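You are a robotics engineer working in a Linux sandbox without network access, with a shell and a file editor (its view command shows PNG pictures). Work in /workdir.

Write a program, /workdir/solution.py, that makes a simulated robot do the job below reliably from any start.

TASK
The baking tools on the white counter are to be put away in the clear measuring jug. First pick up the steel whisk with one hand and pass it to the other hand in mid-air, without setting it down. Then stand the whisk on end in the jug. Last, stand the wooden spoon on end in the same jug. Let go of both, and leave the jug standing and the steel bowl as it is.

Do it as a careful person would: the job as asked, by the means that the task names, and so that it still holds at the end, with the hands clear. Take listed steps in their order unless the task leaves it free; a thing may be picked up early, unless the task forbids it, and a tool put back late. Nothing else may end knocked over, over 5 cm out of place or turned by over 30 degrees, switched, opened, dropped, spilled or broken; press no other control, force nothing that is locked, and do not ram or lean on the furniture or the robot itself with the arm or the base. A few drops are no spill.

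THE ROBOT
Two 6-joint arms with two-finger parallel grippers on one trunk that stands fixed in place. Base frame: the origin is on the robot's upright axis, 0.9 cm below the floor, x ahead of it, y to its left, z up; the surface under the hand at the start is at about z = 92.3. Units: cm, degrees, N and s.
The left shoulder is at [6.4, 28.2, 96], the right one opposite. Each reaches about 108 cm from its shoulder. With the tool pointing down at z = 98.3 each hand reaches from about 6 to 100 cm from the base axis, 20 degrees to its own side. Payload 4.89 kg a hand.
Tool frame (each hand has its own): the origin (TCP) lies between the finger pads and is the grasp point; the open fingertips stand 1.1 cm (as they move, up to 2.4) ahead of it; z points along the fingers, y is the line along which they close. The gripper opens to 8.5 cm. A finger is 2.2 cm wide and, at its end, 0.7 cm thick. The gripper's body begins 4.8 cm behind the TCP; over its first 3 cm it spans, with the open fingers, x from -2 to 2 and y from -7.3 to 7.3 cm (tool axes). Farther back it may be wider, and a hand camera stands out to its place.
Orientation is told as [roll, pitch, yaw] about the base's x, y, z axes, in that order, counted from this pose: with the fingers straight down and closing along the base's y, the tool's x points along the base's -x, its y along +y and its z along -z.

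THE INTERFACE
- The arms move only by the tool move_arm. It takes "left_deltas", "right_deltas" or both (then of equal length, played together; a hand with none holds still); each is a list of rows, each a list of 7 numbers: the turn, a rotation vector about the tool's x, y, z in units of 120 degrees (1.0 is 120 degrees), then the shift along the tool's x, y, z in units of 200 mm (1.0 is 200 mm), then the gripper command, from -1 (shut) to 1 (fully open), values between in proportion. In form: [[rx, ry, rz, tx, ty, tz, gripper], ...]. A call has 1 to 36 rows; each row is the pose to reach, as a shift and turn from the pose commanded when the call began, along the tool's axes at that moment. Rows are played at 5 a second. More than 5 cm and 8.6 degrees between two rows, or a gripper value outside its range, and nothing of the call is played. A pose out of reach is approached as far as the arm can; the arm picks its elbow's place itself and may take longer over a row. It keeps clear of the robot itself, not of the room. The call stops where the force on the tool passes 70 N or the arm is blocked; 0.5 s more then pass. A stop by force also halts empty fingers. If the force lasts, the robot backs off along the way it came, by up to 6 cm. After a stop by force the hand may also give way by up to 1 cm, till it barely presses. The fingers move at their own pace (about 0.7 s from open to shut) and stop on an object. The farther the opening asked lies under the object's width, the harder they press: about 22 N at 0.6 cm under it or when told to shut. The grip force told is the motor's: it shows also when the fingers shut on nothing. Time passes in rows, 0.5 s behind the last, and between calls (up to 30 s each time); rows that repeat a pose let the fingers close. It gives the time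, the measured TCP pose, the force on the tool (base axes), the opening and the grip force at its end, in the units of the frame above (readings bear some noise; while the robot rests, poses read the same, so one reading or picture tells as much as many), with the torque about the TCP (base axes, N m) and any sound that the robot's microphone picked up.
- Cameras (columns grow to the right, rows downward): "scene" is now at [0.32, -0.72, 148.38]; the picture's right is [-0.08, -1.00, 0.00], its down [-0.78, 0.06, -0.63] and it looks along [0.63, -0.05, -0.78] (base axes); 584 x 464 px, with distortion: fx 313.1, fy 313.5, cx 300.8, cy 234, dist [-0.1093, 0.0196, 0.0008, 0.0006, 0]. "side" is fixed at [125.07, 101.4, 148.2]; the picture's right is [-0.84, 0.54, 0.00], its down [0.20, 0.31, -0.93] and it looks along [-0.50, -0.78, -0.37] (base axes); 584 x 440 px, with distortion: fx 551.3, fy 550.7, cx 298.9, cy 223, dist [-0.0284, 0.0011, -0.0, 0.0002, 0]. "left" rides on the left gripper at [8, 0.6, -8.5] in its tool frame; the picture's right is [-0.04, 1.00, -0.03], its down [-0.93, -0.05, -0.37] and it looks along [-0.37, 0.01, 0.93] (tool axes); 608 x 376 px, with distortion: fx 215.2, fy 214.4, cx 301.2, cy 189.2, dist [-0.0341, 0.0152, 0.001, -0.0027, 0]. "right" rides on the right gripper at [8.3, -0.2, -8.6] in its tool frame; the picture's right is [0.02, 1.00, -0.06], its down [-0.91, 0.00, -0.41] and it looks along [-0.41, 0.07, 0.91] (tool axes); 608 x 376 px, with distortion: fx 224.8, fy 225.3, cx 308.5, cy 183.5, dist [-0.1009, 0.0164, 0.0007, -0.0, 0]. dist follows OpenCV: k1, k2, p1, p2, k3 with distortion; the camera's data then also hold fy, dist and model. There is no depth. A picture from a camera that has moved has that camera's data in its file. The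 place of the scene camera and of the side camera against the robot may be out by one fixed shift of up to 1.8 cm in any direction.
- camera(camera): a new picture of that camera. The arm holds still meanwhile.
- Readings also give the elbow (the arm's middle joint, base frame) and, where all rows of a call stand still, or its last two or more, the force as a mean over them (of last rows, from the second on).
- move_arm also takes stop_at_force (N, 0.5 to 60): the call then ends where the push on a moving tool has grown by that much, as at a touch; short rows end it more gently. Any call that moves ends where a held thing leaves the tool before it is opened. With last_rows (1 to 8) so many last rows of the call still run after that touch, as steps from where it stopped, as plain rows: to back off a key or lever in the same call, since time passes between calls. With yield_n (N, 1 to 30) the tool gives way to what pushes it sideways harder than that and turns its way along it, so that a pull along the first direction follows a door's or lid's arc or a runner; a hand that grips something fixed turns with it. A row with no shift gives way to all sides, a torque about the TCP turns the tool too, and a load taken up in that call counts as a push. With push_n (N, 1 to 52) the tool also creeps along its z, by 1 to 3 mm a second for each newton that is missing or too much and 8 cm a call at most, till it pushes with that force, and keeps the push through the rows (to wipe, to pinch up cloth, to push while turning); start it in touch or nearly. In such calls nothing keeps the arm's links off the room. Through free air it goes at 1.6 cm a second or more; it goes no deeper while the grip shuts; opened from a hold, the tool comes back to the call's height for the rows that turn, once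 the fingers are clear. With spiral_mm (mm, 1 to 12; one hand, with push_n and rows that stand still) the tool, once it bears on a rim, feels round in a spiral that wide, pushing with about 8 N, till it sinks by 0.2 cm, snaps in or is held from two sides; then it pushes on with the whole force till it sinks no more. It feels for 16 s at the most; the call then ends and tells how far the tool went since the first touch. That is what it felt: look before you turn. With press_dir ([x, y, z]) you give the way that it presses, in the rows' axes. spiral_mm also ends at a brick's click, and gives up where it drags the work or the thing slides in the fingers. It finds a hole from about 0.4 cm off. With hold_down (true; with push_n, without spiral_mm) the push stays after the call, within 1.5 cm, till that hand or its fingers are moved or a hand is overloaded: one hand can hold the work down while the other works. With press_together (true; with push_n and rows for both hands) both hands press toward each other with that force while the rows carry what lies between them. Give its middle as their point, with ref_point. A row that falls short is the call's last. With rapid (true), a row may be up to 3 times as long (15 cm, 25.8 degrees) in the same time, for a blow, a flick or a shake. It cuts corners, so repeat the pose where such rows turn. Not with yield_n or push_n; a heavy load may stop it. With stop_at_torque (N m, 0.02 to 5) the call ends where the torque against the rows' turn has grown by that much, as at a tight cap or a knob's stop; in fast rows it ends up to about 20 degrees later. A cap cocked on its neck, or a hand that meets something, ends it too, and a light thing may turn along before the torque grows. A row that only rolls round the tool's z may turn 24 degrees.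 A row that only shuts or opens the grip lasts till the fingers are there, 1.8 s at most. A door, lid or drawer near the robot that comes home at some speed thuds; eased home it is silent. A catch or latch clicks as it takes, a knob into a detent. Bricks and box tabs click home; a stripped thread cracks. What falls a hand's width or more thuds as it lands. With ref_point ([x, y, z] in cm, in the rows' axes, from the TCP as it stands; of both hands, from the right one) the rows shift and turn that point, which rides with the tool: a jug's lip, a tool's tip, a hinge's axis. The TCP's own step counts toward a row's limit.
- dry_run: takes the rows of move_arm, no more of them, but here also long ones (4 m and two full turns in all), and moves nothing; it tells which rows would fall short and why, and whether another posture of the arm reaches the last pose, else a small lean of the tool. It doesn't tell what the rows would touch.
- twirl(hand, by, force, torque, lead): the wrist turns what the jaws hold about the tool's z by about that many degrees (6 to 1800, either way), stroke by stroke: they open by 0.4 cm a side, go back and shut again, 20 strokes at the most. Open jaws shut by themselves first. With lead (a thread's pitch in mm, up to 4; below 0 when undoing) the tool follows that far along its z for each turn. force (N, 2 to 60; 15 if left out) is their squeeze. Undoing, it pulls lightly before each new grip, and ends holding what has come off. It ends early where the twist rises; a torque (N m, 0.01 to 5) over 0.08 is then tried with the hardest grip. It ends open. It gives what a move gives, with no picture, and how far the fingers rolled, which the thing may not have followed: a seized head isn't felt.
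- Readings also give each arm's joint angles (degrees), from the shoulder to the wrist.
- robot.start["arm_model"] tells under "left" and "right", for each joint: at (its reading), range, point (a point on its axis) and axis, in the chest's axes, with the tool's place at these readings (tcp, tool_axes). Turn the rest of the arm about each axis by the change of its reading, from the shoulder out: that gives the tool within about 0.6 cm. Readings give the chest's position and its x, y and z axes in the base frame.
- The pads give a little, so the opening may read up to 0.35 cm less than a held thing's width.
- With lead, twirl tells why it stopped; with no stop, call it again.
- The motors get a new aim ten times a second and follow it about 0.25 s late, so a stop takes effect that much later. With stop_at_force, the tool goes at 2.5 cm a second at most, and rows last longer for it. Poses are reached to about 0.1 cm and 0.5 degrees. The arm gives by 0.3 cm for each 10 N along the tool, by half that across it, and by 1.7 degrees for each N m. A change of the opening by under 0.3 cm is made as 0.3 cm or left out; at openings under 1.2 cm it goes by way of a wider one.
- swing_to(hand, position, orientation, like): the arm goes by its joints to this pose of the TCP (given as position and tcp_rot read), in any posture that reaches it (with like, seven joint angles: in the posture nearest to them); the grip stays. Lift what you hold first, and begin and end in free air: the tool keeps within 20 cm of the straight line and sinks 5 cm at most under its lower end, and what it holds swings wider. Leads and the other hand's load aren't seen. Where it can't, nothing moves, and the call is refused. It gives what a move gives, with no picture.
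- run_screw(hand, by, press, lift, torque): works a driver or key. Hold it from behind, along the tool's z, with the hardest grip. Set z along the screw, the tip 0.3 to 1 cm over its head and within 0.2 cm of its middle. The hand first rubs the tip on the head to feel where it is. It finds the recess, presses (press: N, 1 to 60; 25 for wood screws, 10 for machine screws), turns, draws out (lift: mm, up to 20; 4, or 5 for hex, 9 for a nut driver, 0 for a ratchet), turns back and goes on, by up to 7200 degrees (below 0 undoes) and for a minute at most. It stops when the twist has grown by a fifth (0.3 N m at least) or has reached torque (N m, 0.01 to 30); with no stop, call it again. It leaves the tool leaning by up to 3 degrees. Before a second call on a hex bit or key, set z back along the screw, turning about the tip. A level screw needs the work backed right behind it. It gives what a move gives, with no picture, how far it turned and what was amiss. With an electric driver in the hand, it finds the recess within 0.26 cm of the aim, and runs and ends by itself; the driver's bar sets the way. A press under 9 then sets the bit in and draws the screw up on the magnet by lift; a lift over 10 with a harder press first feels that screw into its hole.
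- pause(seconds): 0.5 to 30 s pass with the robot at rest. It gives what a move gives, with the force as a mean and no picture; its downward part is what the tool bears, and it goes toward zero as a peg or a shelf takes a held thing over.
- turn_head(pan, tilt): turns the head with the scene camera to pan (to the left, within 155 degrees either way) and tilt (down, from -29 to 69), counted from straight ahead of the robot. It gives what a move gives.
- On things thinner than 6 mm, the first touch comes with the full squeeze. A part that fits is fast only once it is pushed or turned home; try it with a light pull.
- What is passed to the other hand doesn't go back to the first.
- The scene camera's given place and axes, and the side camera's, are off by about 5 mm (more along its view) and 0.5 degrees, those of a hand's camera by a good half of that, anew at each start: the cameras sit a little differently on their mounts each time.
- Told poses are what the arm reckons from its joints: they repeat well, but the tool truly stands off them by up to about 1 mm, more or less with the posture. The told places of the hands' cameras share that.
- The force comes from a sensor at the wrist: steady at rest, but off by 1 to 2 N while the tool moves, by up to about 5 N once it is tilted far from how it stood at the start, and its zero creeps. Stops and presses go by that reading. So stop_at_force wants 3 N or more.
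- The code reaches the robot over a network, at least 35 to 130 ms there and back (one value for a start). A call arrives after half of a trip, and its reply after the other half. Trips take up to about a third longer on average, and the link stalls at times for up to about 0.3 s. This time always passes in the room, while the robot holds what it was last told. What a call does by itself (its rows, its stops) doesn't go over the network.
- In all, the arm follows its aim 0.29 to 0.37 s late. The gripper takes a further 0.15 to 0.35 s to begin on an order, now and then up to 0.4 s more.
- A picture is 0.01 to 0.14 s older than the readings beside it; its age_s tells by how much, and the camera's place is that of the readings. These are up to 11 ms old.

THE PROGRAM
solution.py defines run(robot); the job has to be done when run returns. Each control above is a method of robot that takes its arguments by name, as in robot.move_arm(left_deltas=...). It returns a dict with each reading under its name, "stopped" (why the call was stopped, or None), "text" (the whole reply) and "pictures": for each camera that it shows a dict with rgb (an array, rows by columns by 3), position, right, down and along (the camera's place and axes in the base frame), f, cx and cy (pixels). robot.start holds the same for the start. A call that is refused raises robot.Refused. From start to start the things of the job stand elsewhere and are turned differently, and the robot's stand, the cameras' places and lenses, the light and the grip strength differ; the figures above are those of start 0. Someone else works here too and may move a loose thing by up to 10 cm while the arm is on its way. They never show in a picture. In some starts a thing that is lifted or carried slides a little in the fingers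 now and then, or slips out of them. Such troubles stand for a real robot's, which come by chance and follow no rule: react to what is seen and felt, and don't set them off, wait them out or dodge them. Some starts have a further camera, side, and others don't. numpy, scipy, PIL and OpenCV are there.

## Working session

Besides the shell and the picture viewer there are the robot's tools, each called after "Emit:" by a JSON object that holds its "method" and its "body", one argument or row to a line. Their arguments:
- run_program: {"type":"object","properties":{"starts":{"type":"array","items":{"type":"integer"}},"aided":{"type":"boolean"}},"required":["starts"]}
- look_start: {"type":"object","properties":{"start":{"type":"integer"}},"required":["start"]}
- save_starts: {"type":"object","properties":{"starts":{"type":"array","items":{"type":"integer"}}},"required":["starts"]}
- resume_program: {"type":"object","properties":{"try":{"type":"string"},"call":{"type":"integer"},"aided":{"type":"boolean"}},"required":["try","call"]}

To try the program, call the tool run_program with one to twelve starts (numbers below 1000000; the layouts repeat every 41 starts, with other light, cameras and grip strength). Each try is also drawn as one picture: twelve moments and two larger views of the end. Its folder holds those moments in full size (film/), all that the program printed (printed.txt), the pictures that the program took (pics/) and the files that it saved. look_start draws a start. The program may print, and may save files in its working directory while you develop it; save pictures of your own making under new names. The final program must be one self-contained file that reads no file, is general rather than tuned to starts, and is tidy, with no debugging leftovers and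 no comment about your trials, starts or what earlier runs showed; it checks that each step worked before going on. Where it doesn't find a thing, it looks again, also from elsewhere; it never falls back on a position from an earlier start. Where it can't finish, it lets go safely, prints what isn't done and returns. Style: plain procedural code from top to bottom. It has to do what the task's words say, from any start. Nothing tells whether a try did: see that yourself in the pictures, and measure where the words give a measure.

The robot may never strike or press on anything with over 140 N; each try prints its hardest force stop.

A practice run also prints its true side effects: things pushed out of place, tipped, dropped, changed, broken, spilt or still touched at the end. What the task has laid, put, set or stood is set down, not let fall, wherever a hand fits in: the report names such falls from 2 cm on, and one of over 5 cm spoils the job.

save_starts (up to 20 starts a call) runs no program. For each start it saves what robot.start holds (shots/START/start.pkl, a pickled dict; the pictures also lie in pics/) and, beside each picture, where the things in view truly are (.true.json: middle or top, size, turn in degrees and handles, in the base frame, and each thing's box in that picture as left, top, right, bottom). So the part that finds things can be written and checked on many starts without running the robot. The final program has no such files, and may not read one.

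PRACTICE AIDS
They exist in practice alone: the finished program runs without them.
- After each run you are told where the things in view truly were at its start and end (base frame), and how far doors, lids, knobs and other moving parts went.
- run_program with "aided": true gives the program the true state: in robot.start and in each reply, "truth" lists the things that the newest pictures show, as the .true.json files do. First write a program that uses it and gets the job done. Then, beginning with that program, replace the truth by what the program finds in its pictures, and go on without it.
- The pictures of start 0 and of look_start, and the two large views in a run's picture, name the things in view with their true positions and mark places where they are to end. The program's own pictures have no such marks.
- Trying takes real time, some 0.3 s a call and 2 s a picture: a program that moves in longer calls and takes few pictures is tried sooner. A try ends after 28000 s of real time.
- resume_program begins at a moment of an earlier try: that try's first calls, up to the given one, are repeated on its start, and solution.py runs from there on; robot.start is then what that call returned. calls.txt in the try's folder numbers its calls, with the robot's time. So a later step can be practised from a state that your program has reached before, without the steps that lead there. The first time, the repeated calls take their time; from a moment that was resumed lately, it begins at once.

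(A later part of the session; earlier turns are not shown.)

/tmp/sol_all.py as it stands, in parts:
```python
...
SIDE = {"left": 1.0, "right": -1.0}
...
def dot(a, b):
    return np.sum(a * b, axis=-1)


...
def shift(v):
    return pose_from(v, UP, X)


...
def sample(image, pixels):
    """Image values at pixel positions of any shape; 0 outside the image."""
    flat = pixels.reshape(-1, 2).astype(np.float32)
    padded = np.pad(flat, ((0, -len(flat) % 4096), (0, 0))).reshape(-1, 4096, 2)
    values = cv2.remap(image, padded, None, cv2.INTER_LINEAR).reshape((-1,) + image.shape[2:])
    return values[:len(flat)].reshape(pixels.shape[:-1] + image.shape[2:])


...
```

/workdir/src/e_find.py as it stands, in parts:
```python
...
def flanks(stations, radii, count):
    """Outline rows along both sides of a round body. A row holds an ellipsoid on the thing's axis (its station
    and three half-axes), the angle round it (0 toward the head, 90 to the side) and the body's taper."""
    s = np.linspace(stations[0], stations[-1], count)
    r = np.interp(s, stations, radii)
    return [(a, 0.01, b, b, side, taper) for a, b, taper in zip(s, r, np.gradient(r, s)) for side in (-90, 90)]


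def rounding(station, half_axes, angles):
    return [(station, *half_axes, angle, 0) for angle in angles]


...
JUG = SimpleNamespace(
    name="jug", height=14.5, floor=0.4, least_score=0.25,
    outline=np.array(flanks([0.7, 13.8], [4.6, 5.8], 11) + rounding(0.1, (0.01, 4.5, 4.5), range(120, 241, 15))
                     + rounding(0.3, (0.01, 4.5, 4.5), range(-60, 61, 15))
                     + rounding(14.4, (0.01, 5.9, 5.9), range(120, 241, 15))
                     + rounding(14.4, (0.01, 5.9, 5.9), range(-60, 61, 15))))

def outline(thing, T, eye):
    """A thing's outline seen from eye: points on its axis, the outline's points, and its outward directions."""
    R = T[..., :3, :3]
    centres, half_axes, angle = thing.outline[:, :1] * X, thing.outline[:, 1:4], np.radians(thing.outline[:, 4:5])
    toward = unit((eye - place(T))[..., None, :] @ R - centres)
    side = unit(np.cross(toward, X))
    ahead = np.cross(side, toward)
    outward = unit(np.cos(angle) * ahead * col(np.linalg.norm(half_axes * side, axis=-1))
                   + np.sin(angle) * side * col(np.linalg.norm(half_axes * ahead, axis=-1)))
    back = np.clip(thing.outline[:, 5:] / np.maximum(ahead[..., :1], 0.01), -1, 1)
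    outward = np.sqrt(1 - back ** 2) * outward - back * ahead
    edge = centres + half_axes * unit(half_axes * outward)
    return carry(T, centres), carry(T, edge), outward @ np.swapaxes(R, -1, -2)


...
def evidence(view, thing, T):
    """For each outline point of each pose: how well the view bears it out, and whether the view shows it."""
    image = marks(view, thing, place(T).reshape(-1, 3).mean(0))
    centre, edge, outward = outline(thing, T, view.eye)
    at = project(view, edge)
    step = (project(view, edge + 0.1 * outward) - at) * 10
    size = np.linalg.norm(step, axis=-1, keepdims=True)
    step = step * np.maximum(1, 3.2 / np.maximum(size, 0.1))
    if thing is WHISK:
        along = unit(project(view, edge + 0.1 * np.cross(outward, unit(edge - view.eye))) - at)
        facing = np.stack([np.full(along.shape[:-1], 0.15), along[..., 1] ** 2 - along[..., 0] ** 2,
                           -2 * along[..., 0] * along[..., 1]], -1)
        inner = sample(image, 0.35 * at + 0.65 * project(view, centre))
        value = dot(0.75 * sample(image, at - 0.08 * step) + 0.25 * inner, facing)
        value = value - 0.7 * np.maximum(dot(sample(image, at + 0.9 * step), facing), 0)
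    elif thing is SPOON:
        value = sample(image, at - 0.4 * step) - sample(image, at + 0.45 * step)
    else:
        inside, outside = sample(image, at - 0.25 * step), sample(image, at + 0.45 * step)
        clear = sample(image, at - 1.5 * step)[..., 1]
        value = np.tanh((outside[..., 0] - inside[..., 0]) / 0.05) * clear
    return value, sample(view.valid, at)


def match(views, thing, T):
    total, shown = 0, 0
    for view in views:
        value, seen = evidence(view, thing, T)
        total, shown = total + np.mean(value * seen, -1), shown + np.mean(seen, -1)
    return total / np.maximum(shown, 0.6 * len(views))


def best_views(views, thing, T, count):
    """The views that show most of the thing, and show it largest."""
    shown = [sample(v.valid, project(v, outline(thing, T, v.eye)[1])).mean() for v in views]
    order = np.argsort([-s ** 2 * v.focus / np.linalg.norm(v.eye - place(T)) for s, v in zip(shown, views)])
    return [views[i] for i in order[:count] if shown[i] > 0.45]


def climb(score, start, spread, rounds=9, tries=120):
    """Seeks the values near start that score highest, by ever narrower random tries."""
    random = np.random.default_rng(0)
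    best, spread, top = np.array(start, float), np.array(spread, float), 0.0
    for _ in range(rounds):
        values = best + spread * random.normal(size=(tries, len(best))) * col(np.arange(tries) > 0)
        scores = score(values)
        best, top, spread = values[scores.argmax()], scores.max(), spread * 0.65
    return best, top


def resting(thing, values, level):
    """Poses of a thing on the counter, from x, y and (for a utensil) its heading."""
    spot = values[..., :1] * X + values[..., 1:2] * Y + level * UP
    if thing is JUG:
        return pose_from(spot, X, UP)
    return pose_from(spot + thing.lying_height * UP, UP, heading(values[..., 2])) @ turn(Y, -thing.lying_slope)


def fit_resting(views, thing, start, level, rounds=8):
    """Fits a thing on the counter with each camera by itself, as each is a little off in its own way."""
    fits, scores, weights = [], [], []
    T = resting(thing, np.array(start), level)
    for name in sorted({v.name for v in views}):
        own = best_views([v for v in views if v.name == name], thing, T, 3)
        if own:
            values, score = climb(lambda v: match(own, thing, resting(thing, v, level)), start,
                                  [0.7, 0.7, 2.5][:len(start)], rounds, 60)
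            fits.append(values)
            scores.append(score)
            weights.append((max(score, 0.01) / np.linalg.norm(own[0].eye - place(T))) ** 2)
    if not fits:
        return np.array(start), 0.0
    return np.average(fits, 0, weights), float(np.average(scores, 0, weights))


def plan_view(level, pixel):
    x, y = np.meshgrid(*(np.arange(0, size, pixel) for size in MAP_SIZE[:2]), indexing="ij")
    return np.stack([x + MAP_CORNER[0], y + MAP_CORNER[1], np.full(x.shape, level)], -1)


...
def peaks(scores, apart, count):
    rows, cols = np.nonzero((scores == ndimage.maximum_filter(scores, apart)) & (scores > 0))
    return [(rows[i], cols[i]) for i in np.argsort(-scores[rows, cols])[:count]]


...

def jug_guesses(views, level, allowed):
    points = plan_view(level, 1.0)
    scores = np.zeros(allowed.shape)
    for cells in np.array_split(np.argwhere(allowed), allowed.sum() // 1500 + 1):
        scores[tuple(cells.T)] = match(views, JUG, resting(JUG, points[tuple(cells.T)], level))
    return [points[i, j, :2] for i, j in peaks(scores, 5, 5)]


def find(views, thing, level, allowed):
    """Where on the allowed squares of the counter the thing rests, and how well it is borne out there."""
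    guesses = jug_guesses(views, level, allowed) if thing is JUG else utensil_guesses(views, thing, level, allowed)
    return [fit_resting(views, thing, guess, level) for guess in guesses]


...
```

View /tmp/a.png

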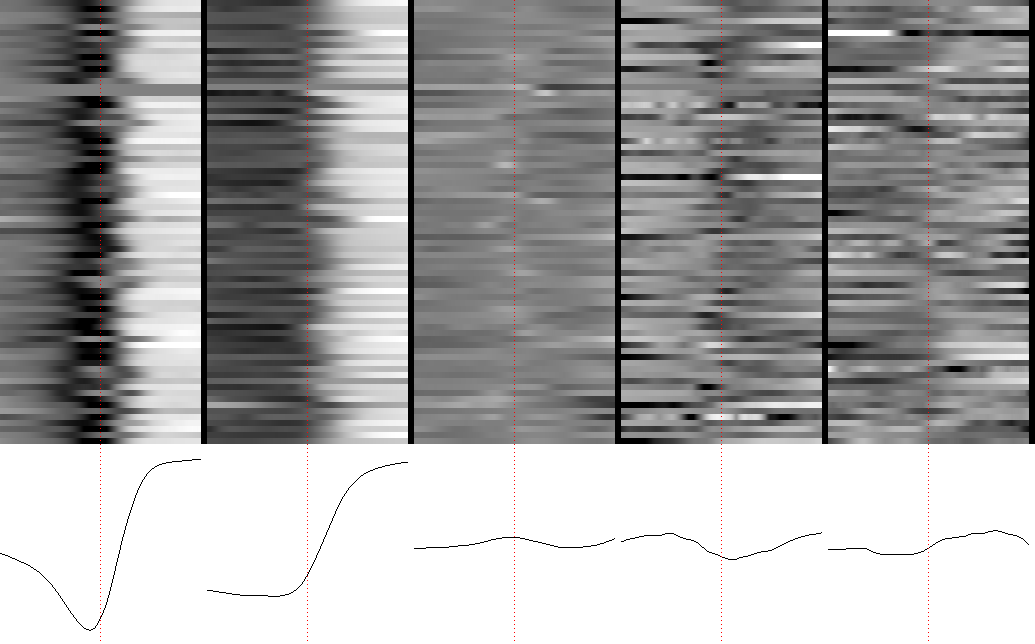

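```bash
cd /workdir; python3 - <<'E'
s=open('src/e_find.py').read()
a=s.index("    outline=np.array(flanks([0.7, 13.8]");b=s.index("def outline")
s=s[:a]+'''    outline=np.array(flanks([0.7, 13.5], [5.1, 6.0], 10) + rounding(0.1, (0.01, 4.9, 4.9), range(114, 247, 12))))


'''+s[b:]
a=s.index("        inside, outside = sample(image, at - 0.25");b=s.index("    return value, sample(view.valid, at)")
s=s[:a]+'''        deep, inside, outside = (sample(image, at + k * step) for k in (-1.8, -0.4, 0.4))
        value = np.tanh((outside[..., 0] - inside[..., 0] + 0.4 * np.minimum(deep - inside, 0.05)[..., 0]) / 0.13)
        value = value * deep[..., 1] * outside[..., 1]
'''+s[b:]
a=s.index("def fit_resting");b=s.index("def plan_view")
s=s[:a]+'''def fit(views, thing, pose_of, start, spread, rounds=9):
    """The values near start whose pose fits the views best, and its score. Each hand's camera sits a little off
    in its own way, so the two may disagree by a small shift."""
    T = pose_of(np.array(start, float))
    groups = {hand: best_views([v for v in views if v.name == hand], thing, T, 3) for hand in SIDE}
    groups = {hand: own for hand, own in groups.items() if own}
    if not groups:
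        return np.array(start, float), 0.0

    def score(values):
        poses, apart = pose_of(values[:, 3:]), values[:, :3] * (len(groups) - 1)
        found = [match(own, thing, shift(SIDE[hand] * apart) @ poses) for hand, own in groups.items()]
        return np.mean(found, 0) - 0.12 * dot(apart, apart)

    values, top = climb(score, [0, 0, 0, *start], [0.25, 0.25, 0.25, *spread], rounds)
    return values[3:], float(top)


def fit_resting(views, thing, start, level):
    return fit(views, thing, lambda values: resting(thing, values, level), start, [0.8, 0.8, 2.5][:len(start)])


'''+s[b:]
s=s.replace("spread * 0.65","spread * 0.7")
a=s.index("def jug_guesses");b=s.index("def find(")
s=s[:a]+'''def jug_guesses(views, level, allowed):
    points = plan_view(level, 1.0)
    total, shown = np.zeros(allowed.shape), np.zeros(allowed.shape)
    for view in views:
        value, seen = evidence(view, JUG, resting(JUG, points[allowed], level))
        scores = np.zeros(allowed.shape)
        scores[allowed] = np.mean(value * seen, -1)
        total += ndimage.maximum_filter(scores, 2)
        shown[allowed] += np.mean(seen, -1)
    return [points[i, j, :2] - 0.5 for i, j in peaks(total / np.maximum(shown, 0.6 * len(views)), 5, 5)]


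'''+s[b:]
open('src/e_find.py','w').write(s)
E
sed -i 's/V\[3::3\]/V[-10::3]+V[-2:-1]/' dev/evalfind.py; OMP_NUM_THREADS=1 timeout 560 python3 dev/evalfind.py
```

```text
 41 | #0 0.56 (0.43)  -0.5 0.1 -1.6     | #0 0.75 (0.17)  -0.3 0.1 0.5      | #0 0.78 (0.28)  0.1 -0.3          4.5s
 42 | #0 0.55 (0.48)  -0.8 -0.2 0.4     | #0 0.49 (0.19)  -0.0 0.0 -0.0     | #0 0.62 (0.38)  -0.2 -0.1         4.5s
 43 | #1 0.44 (0.48)! -0.6 -0.7 -0.2    | #0 0.50 (0.16)  -0.6 0.4 -0.2     | #0 0.75 (0.26)  -0.1 -0.6         4.2s
 44 | #0 0.48 (0.46)! 0.1 0.3 -2.1      | #0 0.75 (0.24)  0.2 -0.3 -0.4     | #0 0.65 (0.21)  -0.3 -0.4         4.3s
 45 | #2 0.51 (0.47)! -0.8 0.3 -1.5     | #0 0.83 (0.23)  0.2 -0.2 -0.2     | #0 0.60 (0.36)  0.3 0.2           4.3s
 46 | #0 0.53 (0.40)  -0.0 0.0 -1.0     | #0 0.77 (0.18)  0.3 0.2 -0.3      | #0 0.68 (0.26)  0.2 -0.1          4.6s
 47 | #0 0.58 (0.50)  -0.7 0.1 -1.1     | #0 0.72 (0.21)  0.1 0.2 -0.3      | #0 0.66 (0.28)  -0.1 0.1          4.4s
 48 | #0 0.59 (0.45)  -0.7 -0.0 -0.9    | #0 0.80 (0.38)  -0.0 0.1 -0.4     | MISSED (0.30)                    4.2s
 49 | #0 0.51 (0.43)  -1.1 -0.6 0.2     | #0 0.92 (0.57)  0.5 -0.0 -0.4     | #0 0.67 (0.35)  -0.3 -0.0         4.4s
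 50 | #0 0.54 (0.46)  -0.0 0.0 -1.3     | #0 0.74 (0.28)  0.3 -0.0 0.2      | #0 0.73 (0.23)  -0.1 -0.1         4.4s
 51 | #0 0.52 (0.44)  0.3 0.4 -2.0      | #0 0.78 (0.23)  -0.2 -0.1 0.3     | #0 0.77 (0.23)  -0.0 -0.3         4.4s
 52 | #0 0.60 (0.35)  -0.5 -0.1 -1.2    | #0 0.88 (0.46)  -0.1 0.1 0.3      | #0 0.72 (0.25)  0.3 -0.0          4.1s
 53 | #2 0.40 (0.44)! -0.4 -0.1 -1.1    | #0 0.65 (0.22)  -0.2 -0.1 0.1     | #0 0.63 (0.30)  0.1 -0.0          4.5s
 54 | #0 0.48 (0.43)! -0.1 0.3 -1.2     | #0 0.67 (0.31)  0.1 -0.3 -0.4     | #0 0.58 (0.24)  -0.2 0.1          4.4s
 55 | #0 0.55 (0.38)  -0.3 0.0 -1.0     | #0 0.79 (0.22)  0.1 -0.1 -0.2     | #0 0.81 (0.28)  0.1 0.3           4.5s
 56 | #4 0.51 (0.42)  -0.1 0.5 -1.1     | #0 0.84 (0.26)  0.1 0.2 0.5       | #0 0.80 (0.29)  0.2 -0.4          4.6s
 57 | MISSED (0.39)                    | #0 0.76 (0.24)  -0.1 0.0 0.4      | #0 0.47 (0.24)  -0.3 -0.5         4.5s
 58 | #0 0.39 (0.34)  -0.3 1.0 -3.2     | #0 0.79 (0.24)  -0.0 -0.1 -0.4    | #0 0.74 (0.34)  0.1 -0.1          4.7s
 59 | #0 0.57 (0.46)  -0.2 -0.3 -1.5    | #0 0.81 (0.24)  0.5 -0.2 0.6      | #0 0.53 (0.22)  -0.6 -0.3         4.8s
 60 | #0 0.49 (0.39)  -0.1 0.2 -1.6     | #0 0.73 (0.44)  -0.0 -0.1 -0.3    | #0 0.73 (0.24)  0.2 -0.0          4.7s
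 61 | #0 0.53 (0.43)  -0.3 0.0 -0.4     | #0 0.80 (0.22)  0.3 -0.1 -0.3     | #0 0.60 (0.37)  -0.2 -0.1         4.4s
 62 | #0 0.50 (0.42)  -0.0 -0.3 0.0     | #0 0.77 (0.33)  -0.0 0.1 -0.1     | #0 0.66 (0.26)  0.1 -0.2          4.3s
 63 | #1 0.53 (0.52)! -0.2 -0.1 -1.0    | #0 0.60 (0.20)  0.1 0.1 0.2       | #0 0.59 (0.54)! -0.2 -0.1         4.6s
 65 | #0 0.58 (0.46)  -0.9 0.5 -2.1     | #0 0.72 (0.20)  -0.3 0.0 -0.4     | #0 0.74 (0.20)  -0.3 -0.3         4.5s
 66 | #0 0.56 (0.39)  -0.5 -0.1 -0.8    | #0 0.80 (0.22)  0.3 -0.2 0.4      | #0 0.77 (0.25)  -0.0 0.1          4.5s
 67 | #0 0.51 (0.41)  -0.2 -0.2 -0.4    | #0 0.69 (0.21)  -0.3 -0.2 0.1     | #0 0.63 (0.28)  0.0 0.0           4.7s
 68 | #4 0.43 (0.33)  -0.9 0.1 -1.5     | #0 0.57 (0.34)  0.3 0.1 0.3       | #0 0.73 (0.29)  -0.2 -0.0         4.6s
 69 | #2 0.50 (0.43)  -0.4 0.3 -1.5     | #0 0.86 (0.25)  -0.1 0.2 -0.1     | #0 0.72 (0.42)  0.4 0.1           4.5s
 70 | #1 0.53 (0.46)  -0.8 -0.1 -1.1    | #0 0.84 (0.24)  0.2 -0.1 -0.5     | #0 0.80 (0.17)  0.1 -0.4          4.5s
 71 | #1 0.50 (0.44)  -0.2 -0.2 -0.6    | #0 0.77 (0.41)  0.2 -0.1 0.3      | #0 0.74 (0.42)  -0.2 -0.3         4.5s
 73 | #0 0.50 (0.42)  -0.3 0.5 -2.1     | #0 0.88 (0.26)  -0.0 -0.3 0.1     | #0 0.77 (0.23)  0.3 -0.1          4.6s
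 74 | #0 0.59 (0.45)  -0.3 0.3 -2.0     | #0 0.81 (0.25)  0.2 0.2 0.1       | #0 0.61 (0.20)  -0.1 -0.2         4.4s
 75 | #0 0.52 (0.46)  -0.8 -0.2 -0.7    | #0 0.72 (0.17)  0.2 0.1 -0.2      | #0 0.71 (0.33)  -0.2 0.0          4.6s
 77 | #0 0.64 (0.28)  -0.3 0.5 -1.8     | #0 0.72 (0.34)  -0.2 0.2 -0.4     | #0 0.79 (0.22)  -0.2 -0.3         4.4s
 79 | #0 0.52 (0.50)! 0.3 0.2 -1.3      | #0 0.85 (0.27)  0.3 -0.2 0.4      | #0 0.64 (0.28)  -0.5 -0.5         4.3s
 80 | #0 0.56 (0.41)  -0.1 -0.0 -1.4    | #0 0.93 (0.28)  0.3 -0.1 0.0      | #0 0.74 (0.15)  -0.1 0.2          4.6s
 83 | #0 0.55 (0.47)  -0.7 -0.2 -0.2    | #0 0.78 (0.24)  -0.2 -0.0 -0.0    | #0 0.73 (0.29)  -0.2 -0.2         4.6s
```

View /tmp/a.png

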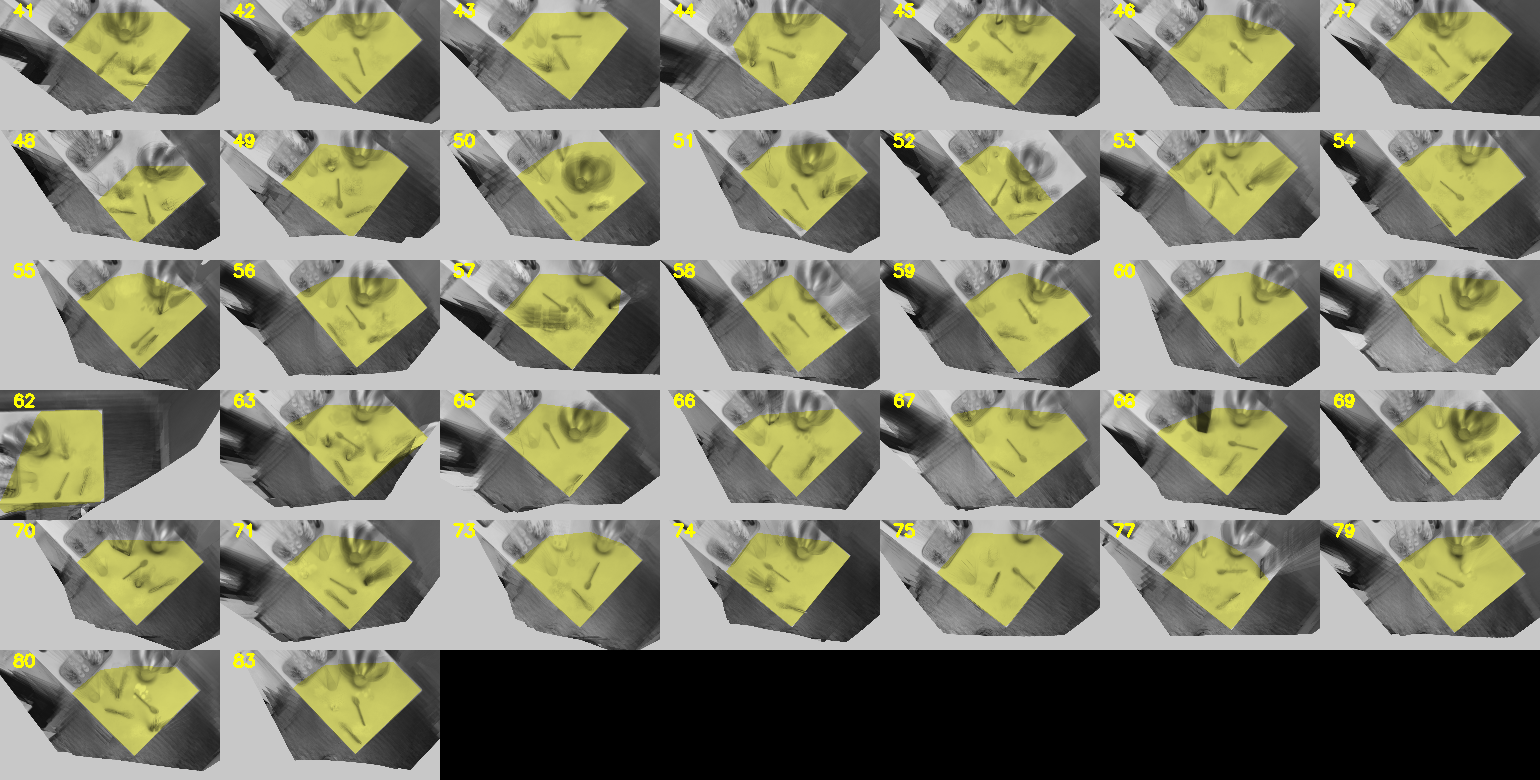

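```bash
cd /workdir && ls && ls src dev runs | head -100 && cat src/a_kin.py src/b_body.py
```

```text
data
dev
pics
runs
shots
solution.py
src
start0
dev:
base.py
evalfind.py
load.py
mont.py
util.py

runs:
004_start0
005_start57
005_start62
006_start41
006_start42
006_start43
006_start44
006_start45
006_start46
006_start47
006_start48
006_start49
006_start50
006_start51
006_start52
007_start53
007_start54
007_start55
007_start56
007_start58
007_start59
007_start60
007_start61
007_start63
007_start64
007_start65
007_start83
008_start66
008_start67
008_start68
008_start69
008_start70
008_start71
008_start73
008_start74
008_start75
008_start77
008_start79
008_start80

src:
a_kin.py
b_body.py
c_view.py
d_map.py
e_find.py
"""Puts the whisk (passed from hand to hand) and then the wooden spoon into the measuring jug.

Lengths are in cm and angles in degrees. A pose is a 4 x 4 matrix in the base frame. A utensil's
own frame has its origin at its middle and x toward its head; z is up while it lies flat.
"""
from types import SimpleNamespace

import cv2
import numpy as np
from scipy import ndimage
from scipy.spatial.transform import Rotation

X, Y, UP = np.eye(3)
SIDE = {"left": 1.0, "right": -1.0}
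OTHER = {"left": "right", "right": "left"}
OPEN = 8.5

# The left arm; the right one is its mirror image.
ARM_FOOT = np.array([6.0, 42.0, 96.0])
UPPER_ARM, FOREARM, WRIST_LINK, HAND_LENGTH, WRIST_OFFSET = 42.5, 39.2, 10.0, 24.2, 13.4
JOINT_LOW = np.array([-100.0, -50.0, 9.0, -60.0, 18.0, -172.0])
JOINT_HIGH = np.array([100.0, 100.0, 150.0, 240.0, 158.0, 172.0])


# ---------------------------------------------------------------- geometry

def unit(v):
    v = np.asarray(v, float)
    return v / np.maximum(np.linalg.norm(v, axis=-1, keepdims=True), 1e-9)


def dot(a, b):
    return np.sum(a * b, axis=-1)


def col(a):
    return np.asarray(a, float)[..., None]


def heading(degrees):
    a = np.radians(degrees)
    return np.stack([np.cos(a), np.sin(a), np.zeros_like(a)], -1)


def bearing(v):
    return np.degrees(np.arctan2(v[..., 1], v[..., 0]))


def pose_from(origin, z, x):
    """Poses with this z axis, and with their x axis as near to x as that allows."""
    origin, z, x = np.broadcast_arrays(np.asarray(origin, float), unit(z), np.asarray(x, float))
    x = unit(x - col(dot(x, z)) * z)
    T = np.zeros(origin.shape[:-1] + (4, 4))
    T[..., :3, :] = np.stack([x, np.cross(z, x), z, origin], -1)
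    T[..., 3, 3] = 1
    return T


def shift(v):
    return pose_from(v, UP, X)


def turn(axis, degrees):
    v = unit(axis) * col(np.radians(degrees))
    R = Rotation.from_rotvec(v.reshape(-1, 3)).as_matrix().reshape(v.shape + (3,))
    return pose_from(np.zeros(3), R[..., 2], R[..., 0])


def place(T):
    return T[..., :3, 3]


def axis(T, i):
    return T[..., :3, i]


def carry(T, points):
    return points @ np.swapaxes(T[..., :3, :3], -1, -2) + place(T)[..., None, :]


def grid(*ranges):
    return [g.ravel() for g in np.meshgrid(*ranges, indexing="ij")]


def foot(hand):
    return ARM_FOOT * [1, SIDE[hand], 1]


def joints_for(hand, T):
    """Joint angles (elbow up) for tool poses; NaN where a pose is out of reach."""
    mirror = np.array([1, SIDE[hand], 1])
    x, z = axis(T, 0) * mirror, axis(T, 2) * mirror
    wrist = place(T) * mirror - HAND_LENGTH * z - ARM_FOOT
    with np.errstate(invalid="ignore"):
        swing = bearing(wrist) + np.degrees(np.arcsin(WRIST_OFFSET / np.hypot(wrist[..., 0], wrist[..., 1])))
        out, across = heading(swing), heading(swing + 90)
        pitch = np.arctan2(-dot(z, out), -z[..., 2])
        link = col(np.cos(pitch)) * out - col(np.sin(pitch)) * UP
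        end = wrist - WRIST_LINK * link
        a, b = dot(end, out), end[..., 2]
        bend = np.arccos((a * a + b * b - UPPER_ARM ** 2 - FOREARM ** 2) / (2 * UPPER_ARM * FOREARM))
        lean = np.arctan2(a, b) - np.arctan2(FOREARM * np.sin(bend), UPPER_ARM + FOREARM * np.cos(bend))
        roll = np.arctan2(dot(x, np.cross(z, link)), -dot(x, link))
        q = np.degrees(np.stack([-np.radians(swing), lean, bend, lean + bend - pitch,
                                 np.arccos(-dot(z, across)), roll], -1))
    return np.where(((q > JOINT_LOW) & (q < JOINT_HIGH)).all(-1, keepdims=True), q, np.nan)


def arm_at(hand, q):
    """Tool poses for joint angles, and the corners of the arm from the shoulder to the wrist."""
    out, across = heading(-q[..., 0]), heading(90 - q[..., 0])
    lean, bend, nod, tilt, roll = (col(np.radians(q[..., i])) for i in range(1, 6))
    pitch = lean + bend - nod
    link = np.cos(pitch) * out - np.sin(pitch) * UP
    z = -np.cos(tilt) * across - np.sin(tilt) * (np.sin(pitch) * out + np.cos(pitch) * UP)
    x = np.sin(roll) * np.cross(z, link) - np.cos(roll) * link
    elbow = ARM_FOOT + UPPER_ARM * (np.sin(lean) * out + np.cos(lean) * UP)
    end = elbow + FOREARM * (np.sin(lean + bend) * out + np.cos(lean + bend) * UP)
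    inward = -WRIST_OFFSET * across
    wrist = end + inward + WRIST_LINK * link
    corners = np.stack([ARM_FOOT + inward, elbow + inward, elbow, end, end + inward, wrist], -2)
    mirror = np.array([1, SIDE[hand], 1])
    return pose_from((wrist + HAND_LENGTH * z) * mirror, z * mirror, x * mirror), corners * mirror


def hand_balls(opening):
    """Balls (x, y, z, radius) round a gripper and its camera, in the tool frame; the fingertips come first."""
    gap = opening / 2
    ahead = fingertips_ahead(opening)
    balls = [(0, s * (gap + 0.3), ahead - back, 1.1) for back in (1.0, 3.0) for s in (-1, 1)]
    balls += [(0, s * y, z, r) for s in (-1, 1)
              for y, z, r in ((gap + 1.2, ahead - 5.6, 2.0), (3.4 + 0.45 * gap, -7.0, 2.2), (4.6, -9.5, 2.2))]
    balls += [(0, 0, -8.0, 3.2), (8.6, 0, -9.8, 3.5), (4.8, 0, -12.5, 2.5)]
    balls += [(0, 0, -z, 4.5) for z in (12, 16, 20, 24.5)]
    return np.array(balls, float)


def fingertips_ahead(opening):
    return np.sqrt(5.7 ** 2 - (opening / 2 - 0.6) ** 2) - 3.3


def moved_balls(T, balls):
    points = carry(T, balls[:, :3])
    return np.concatenate([points, np.broadcast_to(balls[:, 3:], points.shape[:-1] + (1,))], -1)


def arm_balls(hand, q, opening):
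    """Balls round the hand and the whole arm, in the base frame."""
    T, corners = arm_at(hand, q)
    parts = [moved_balls(T, hand_balls(opening))]
    for link, steps, radius in ((0, np.linspace(0.4, 1, 5), 6.0), (1, [-0.1, 0.4, 0.8], 6.0),
                                (2, np.linspace(0.12, 1, 8), 4.5), (3, [-0.1, 0.35, 0.7], 4.5),
                                (4, [-0.15, 0.25, 0.65], 4.5)):
        a, b = corners[..., link, None, :], corners[..., link + 1, None, :]
        points = a + col(steps) * (b - a)
        parts.append(np.concatenate([points, np.full(points.shape[:-1] + (1,), radius)], -1))
    return np.concatenate(parts, -2)


def tool_pose(reading, hand):
    R = Rotation.from_euler("xyz", reading[hand + "_tcp_rot"], degrees=True).as_matrix()
    return pose_from(reading[hand + "_position"], -R[:, 2], -R[:, 0])


def joint_angles(reading, hand):
    return np.delete(reading[hand + "_joint angles"], 2)
```

```bash
cd /workdir && cat src/c_view.py src/d_map.py
```

```text
# ---------------------------------------------------------------- pictures

def blur(image, sigma):
    return cv2.GaussianBlur(image, (0, 0), sigma)


def project(view, points):
    p = (points - view.eye) @ view.matrix.T
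    return np.where(p[..., 2:] > 1, p[..., :2] / np.maximum(p[..., 2:], 1), -1e4)


def sample(image, pixels):
    """Image values at pixel positions of any shape; 0 outside the image."""
    flat = pixels.reshape(-1, 2).astype(np.float32)
    padded = np.pad(flat, ((0, -len(flat) % 4096), (0, 0))).reshape(-1, 4096, 2)
    values = cv2.remap(image, padded, None, cv2.INTER_LINEAR).reshape((-1,) + image.shape[2:])
    return values[:len(flat)].reshape(pixels.shape[:-1] + image.shape[2:])


def hide_robot(view, reading):
    """Takes the robot's own hands and arms out of the view's valid pixels."""
    dome = unit(np.column_stack(grid([-1, 0, 1], [-1, 0, 1], [-1, 0, 1])))
    for hand in SIDE:
        opening = reading[hand + "_grip_width"]
        balls = arm_balls(hand, joint_angles(reading, hand), opening)
        shapes = list(balls[:, None, :3] + 1.15 * balls[:, None, 3:] * dome)
        if hand == view.name:
            gap, tip = opening / 2, fingertips_ahead(opening)
            boxes = [((-2.4, 2.4), (-7.5, 7.5), (-7, -4.5))]
            for s in (-1, 1):
                boxes += [((-1.4, 1.4), (s * (gap - 0.3), s * (gap + 1.1)), (tip - 4.5, tip + 0.3)),
                          ((-2.2, 2.2), (s * (gap - 1.2), s * (gap + 3.4)), (-7, tip - 3.6))]
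            shapes = shapes[len(hand_balls(opening)):]
            shapes += [carry(tool_pose(reading, hand), np.column_stack(grid(*box))) for box in boxes]
        for shape in shapes:
            pixels = project(view, shape)
            pixels = pixels[np.abs(pixels).max(1) < 5000]
            if len(pixels) > 2:
                cv2.fillConvexPoly(view.valid, cv2.convexHull(pixels.astype(np.int32)), 0)


def make_view(name, picture, reading):
    """A picture freed of distortion, with its colours counted from the counter's white."""
    border = 30
    rgb = picture["rgb"].astype(np.float32)
    lens = np.array([[picture["f"], 0, picture["cx"]], [0, picture.get("fy", picture["f"]), picture["cy"]], [0, 0, 1]])
    ideal = lens + np.outer([border, border, 0], UP)
    size = (rgb.shape[1] + 2 * border, rgb.shape[0] + 2 * border)
    u, v = cv2.initUndistortRectifyMap(lens, np.array(picture.get("dist", np.zeros(5)), float), None, ideal, size,
                                       cv2.CV_32FC1)
    valid = (u > 1) & (v > 1) & (u < rgb.shape[1] - 2) & (v < rgb.shape[0] - 2)
    rgb = np.maximum(cv2.remap(rgb, u, v, cv2.INTER_CUBIC, borderMode=cv2.BORDER_REPLICATE), 0) + 12
    view = SimpleNamespace(name=name, eye=np.array(picture["position"], float), valid=valid.astype(np.float32),
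                           focus=picture["f"], marks={},
                           matrix=ideal @ np.array([picture["right"], picture["down"], picture["along"]]))
    hide_robot(view, reading)
    light = rgb.mean(-1)
    low, high = np.percentile(light[valid], [80, 97])
    view.colour = np.log(rgb / np.median(rgb[valid & (light >= low) & (light <= high)], axis=0))
    view.grey = view.colour.mean(-1)
    return view


# ---------------------------------------------------------------- the counter and what stands on it

def stereo_points(view, others):
    """Points in space for the textured pixels of a view, by sweeping level planes through its neighbours."""
    def pattern(v):
        small = cv2.pyrDown(v.grey + 0.5 * (v.colour[..., 2] - v.colour[..., 0]))
        valid = cv2.erode(v.valid[::2, ::2], np.ones((5, 5)))
        detail = small - blur(small, 1.6)
        return detail / np.sqrt(blur(detail * detail, 2.0) + 0.008 ** 2) * valid, valid

    def window(image):
        return cv2.blur(image, (7, 7))

    half = np.diag([0.5, 0.5, 1.0])
    to_ray = np.linalg.inv(half @ view.matrix)
    own, own_valid = pattern(view)
    own_power = window(own * own)
    patterns = [pattern(v) for v in others]
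    nearness = np.linspace(1 / 150, 1 / 14, 96)
    scores = []
    for near in nearness:
        first, second = np.zeros_like(own), np.zeros_like(own)
        for v, (image, _) in zip(others, patterns):
            warp = half @ v.matrix @ (np.eye(3) - near * np.outer(view.eye - v.eye, UP)) @ to_ray
            image = cv2.warpPerspective(image, warp, own.shape[::-1], flags=cv2.INTER_LINEAR | cv2.WARP_INVERSE_MAP)
            match = 2 * window(own * image) / (own_power + window(image * image) + 0.02)
            first, second = np.maximum(first, match), np.maximum(second, np.minimum(first, match))
        scores.append((first + second) / 2)
    scores = np.array(scores)
    best = scores.argmax(0)
    rows, cols = np.nonzero((scores.max(0) > 0.68) & (own_valid > 0) & (np.abs(own) > 0.25)
                            & (best > 0) & (best < len(nearness) - 1))
    best, scores = best[rows, cols], scores[:, rows, cols]
    below, peak, above = (scores[best + k, np.arange(len(best))] for k in (-1, 0, 1))
    rival = np.where(np.abs(col(np.arange(len(nearness))) - best) > 3, scores, -1).max(0, initial=-1)
    level = best + 0.5 * (below - above) / (below - 2 * peak + above - 1e-6)
    rays = np.column_stack([cols, rows, np.ones(len(rows))]) @ to_ray.T
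    keep = (peak - rival > 0.08) & (unit(rays)[:, 2] < -0.2)
    drop = 1 / np.interp(level[keep], np.arange(len(nearness)), nearness)
    return view.eye - rays[keep] * col(drop / rays[keep, 2])


def stereo_clouds(views):
    clouds = []
    for view in views:
        others = sorted((v for v in views if v.name == view.name and v is not view),
                        key=lambda v: np.linalg.norm(v.eye - view.eye))
        clouds.append(stereo_points(view, others[:4]))
    return clouds


def counter_level(views, clouds):
    """The height at which most points lie, as the mean over the two hand cameras."""
    edges = np.arange(80, 104, 0.1)
    levels = []
    for hand in SIDE:
        z = np.concatenate([cloud[:, 2] for view, cloud in zip(views, clouds) if view.name == hand])
        levels.append(edges[ndimage.gaussian_filter1d(np.histogram(z, edges)[0] * 1.0, 3).argmax()] + 0.05)
    return float(np.mean(levels))


MAP_CORNER = np.array([10.0, -100.0])
MAP_SIZE = (130, 220, 64)


def height_map(clouds, level):
    """For each square cm of the counter, how high something stands on it."""
    votes = np.zeros(MAP_SIZE, np.uint8)
    hits = np.zeros(MAP_SIZE, np.uint8)
    for cloud in clouds:
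        cells = np.round(cloud - [*MAP_CORNER, level]).astype(int)
        cells = cells[((cells >= [0, 0, 4]) & (cells < MAP_SIZE)).all(1)]
        seen = np.zeros(MAP_SIZE, np.uint8)
        seen[tuple(cells.T)] = 1
        hits += seen
        votes += ndimage.maximum_filter(seen, 3)
    return (((votes >= 3) & (hits >= 2)) * np.arange(MAP_SIZE[2])).max(-1).astype(np.float32)
```

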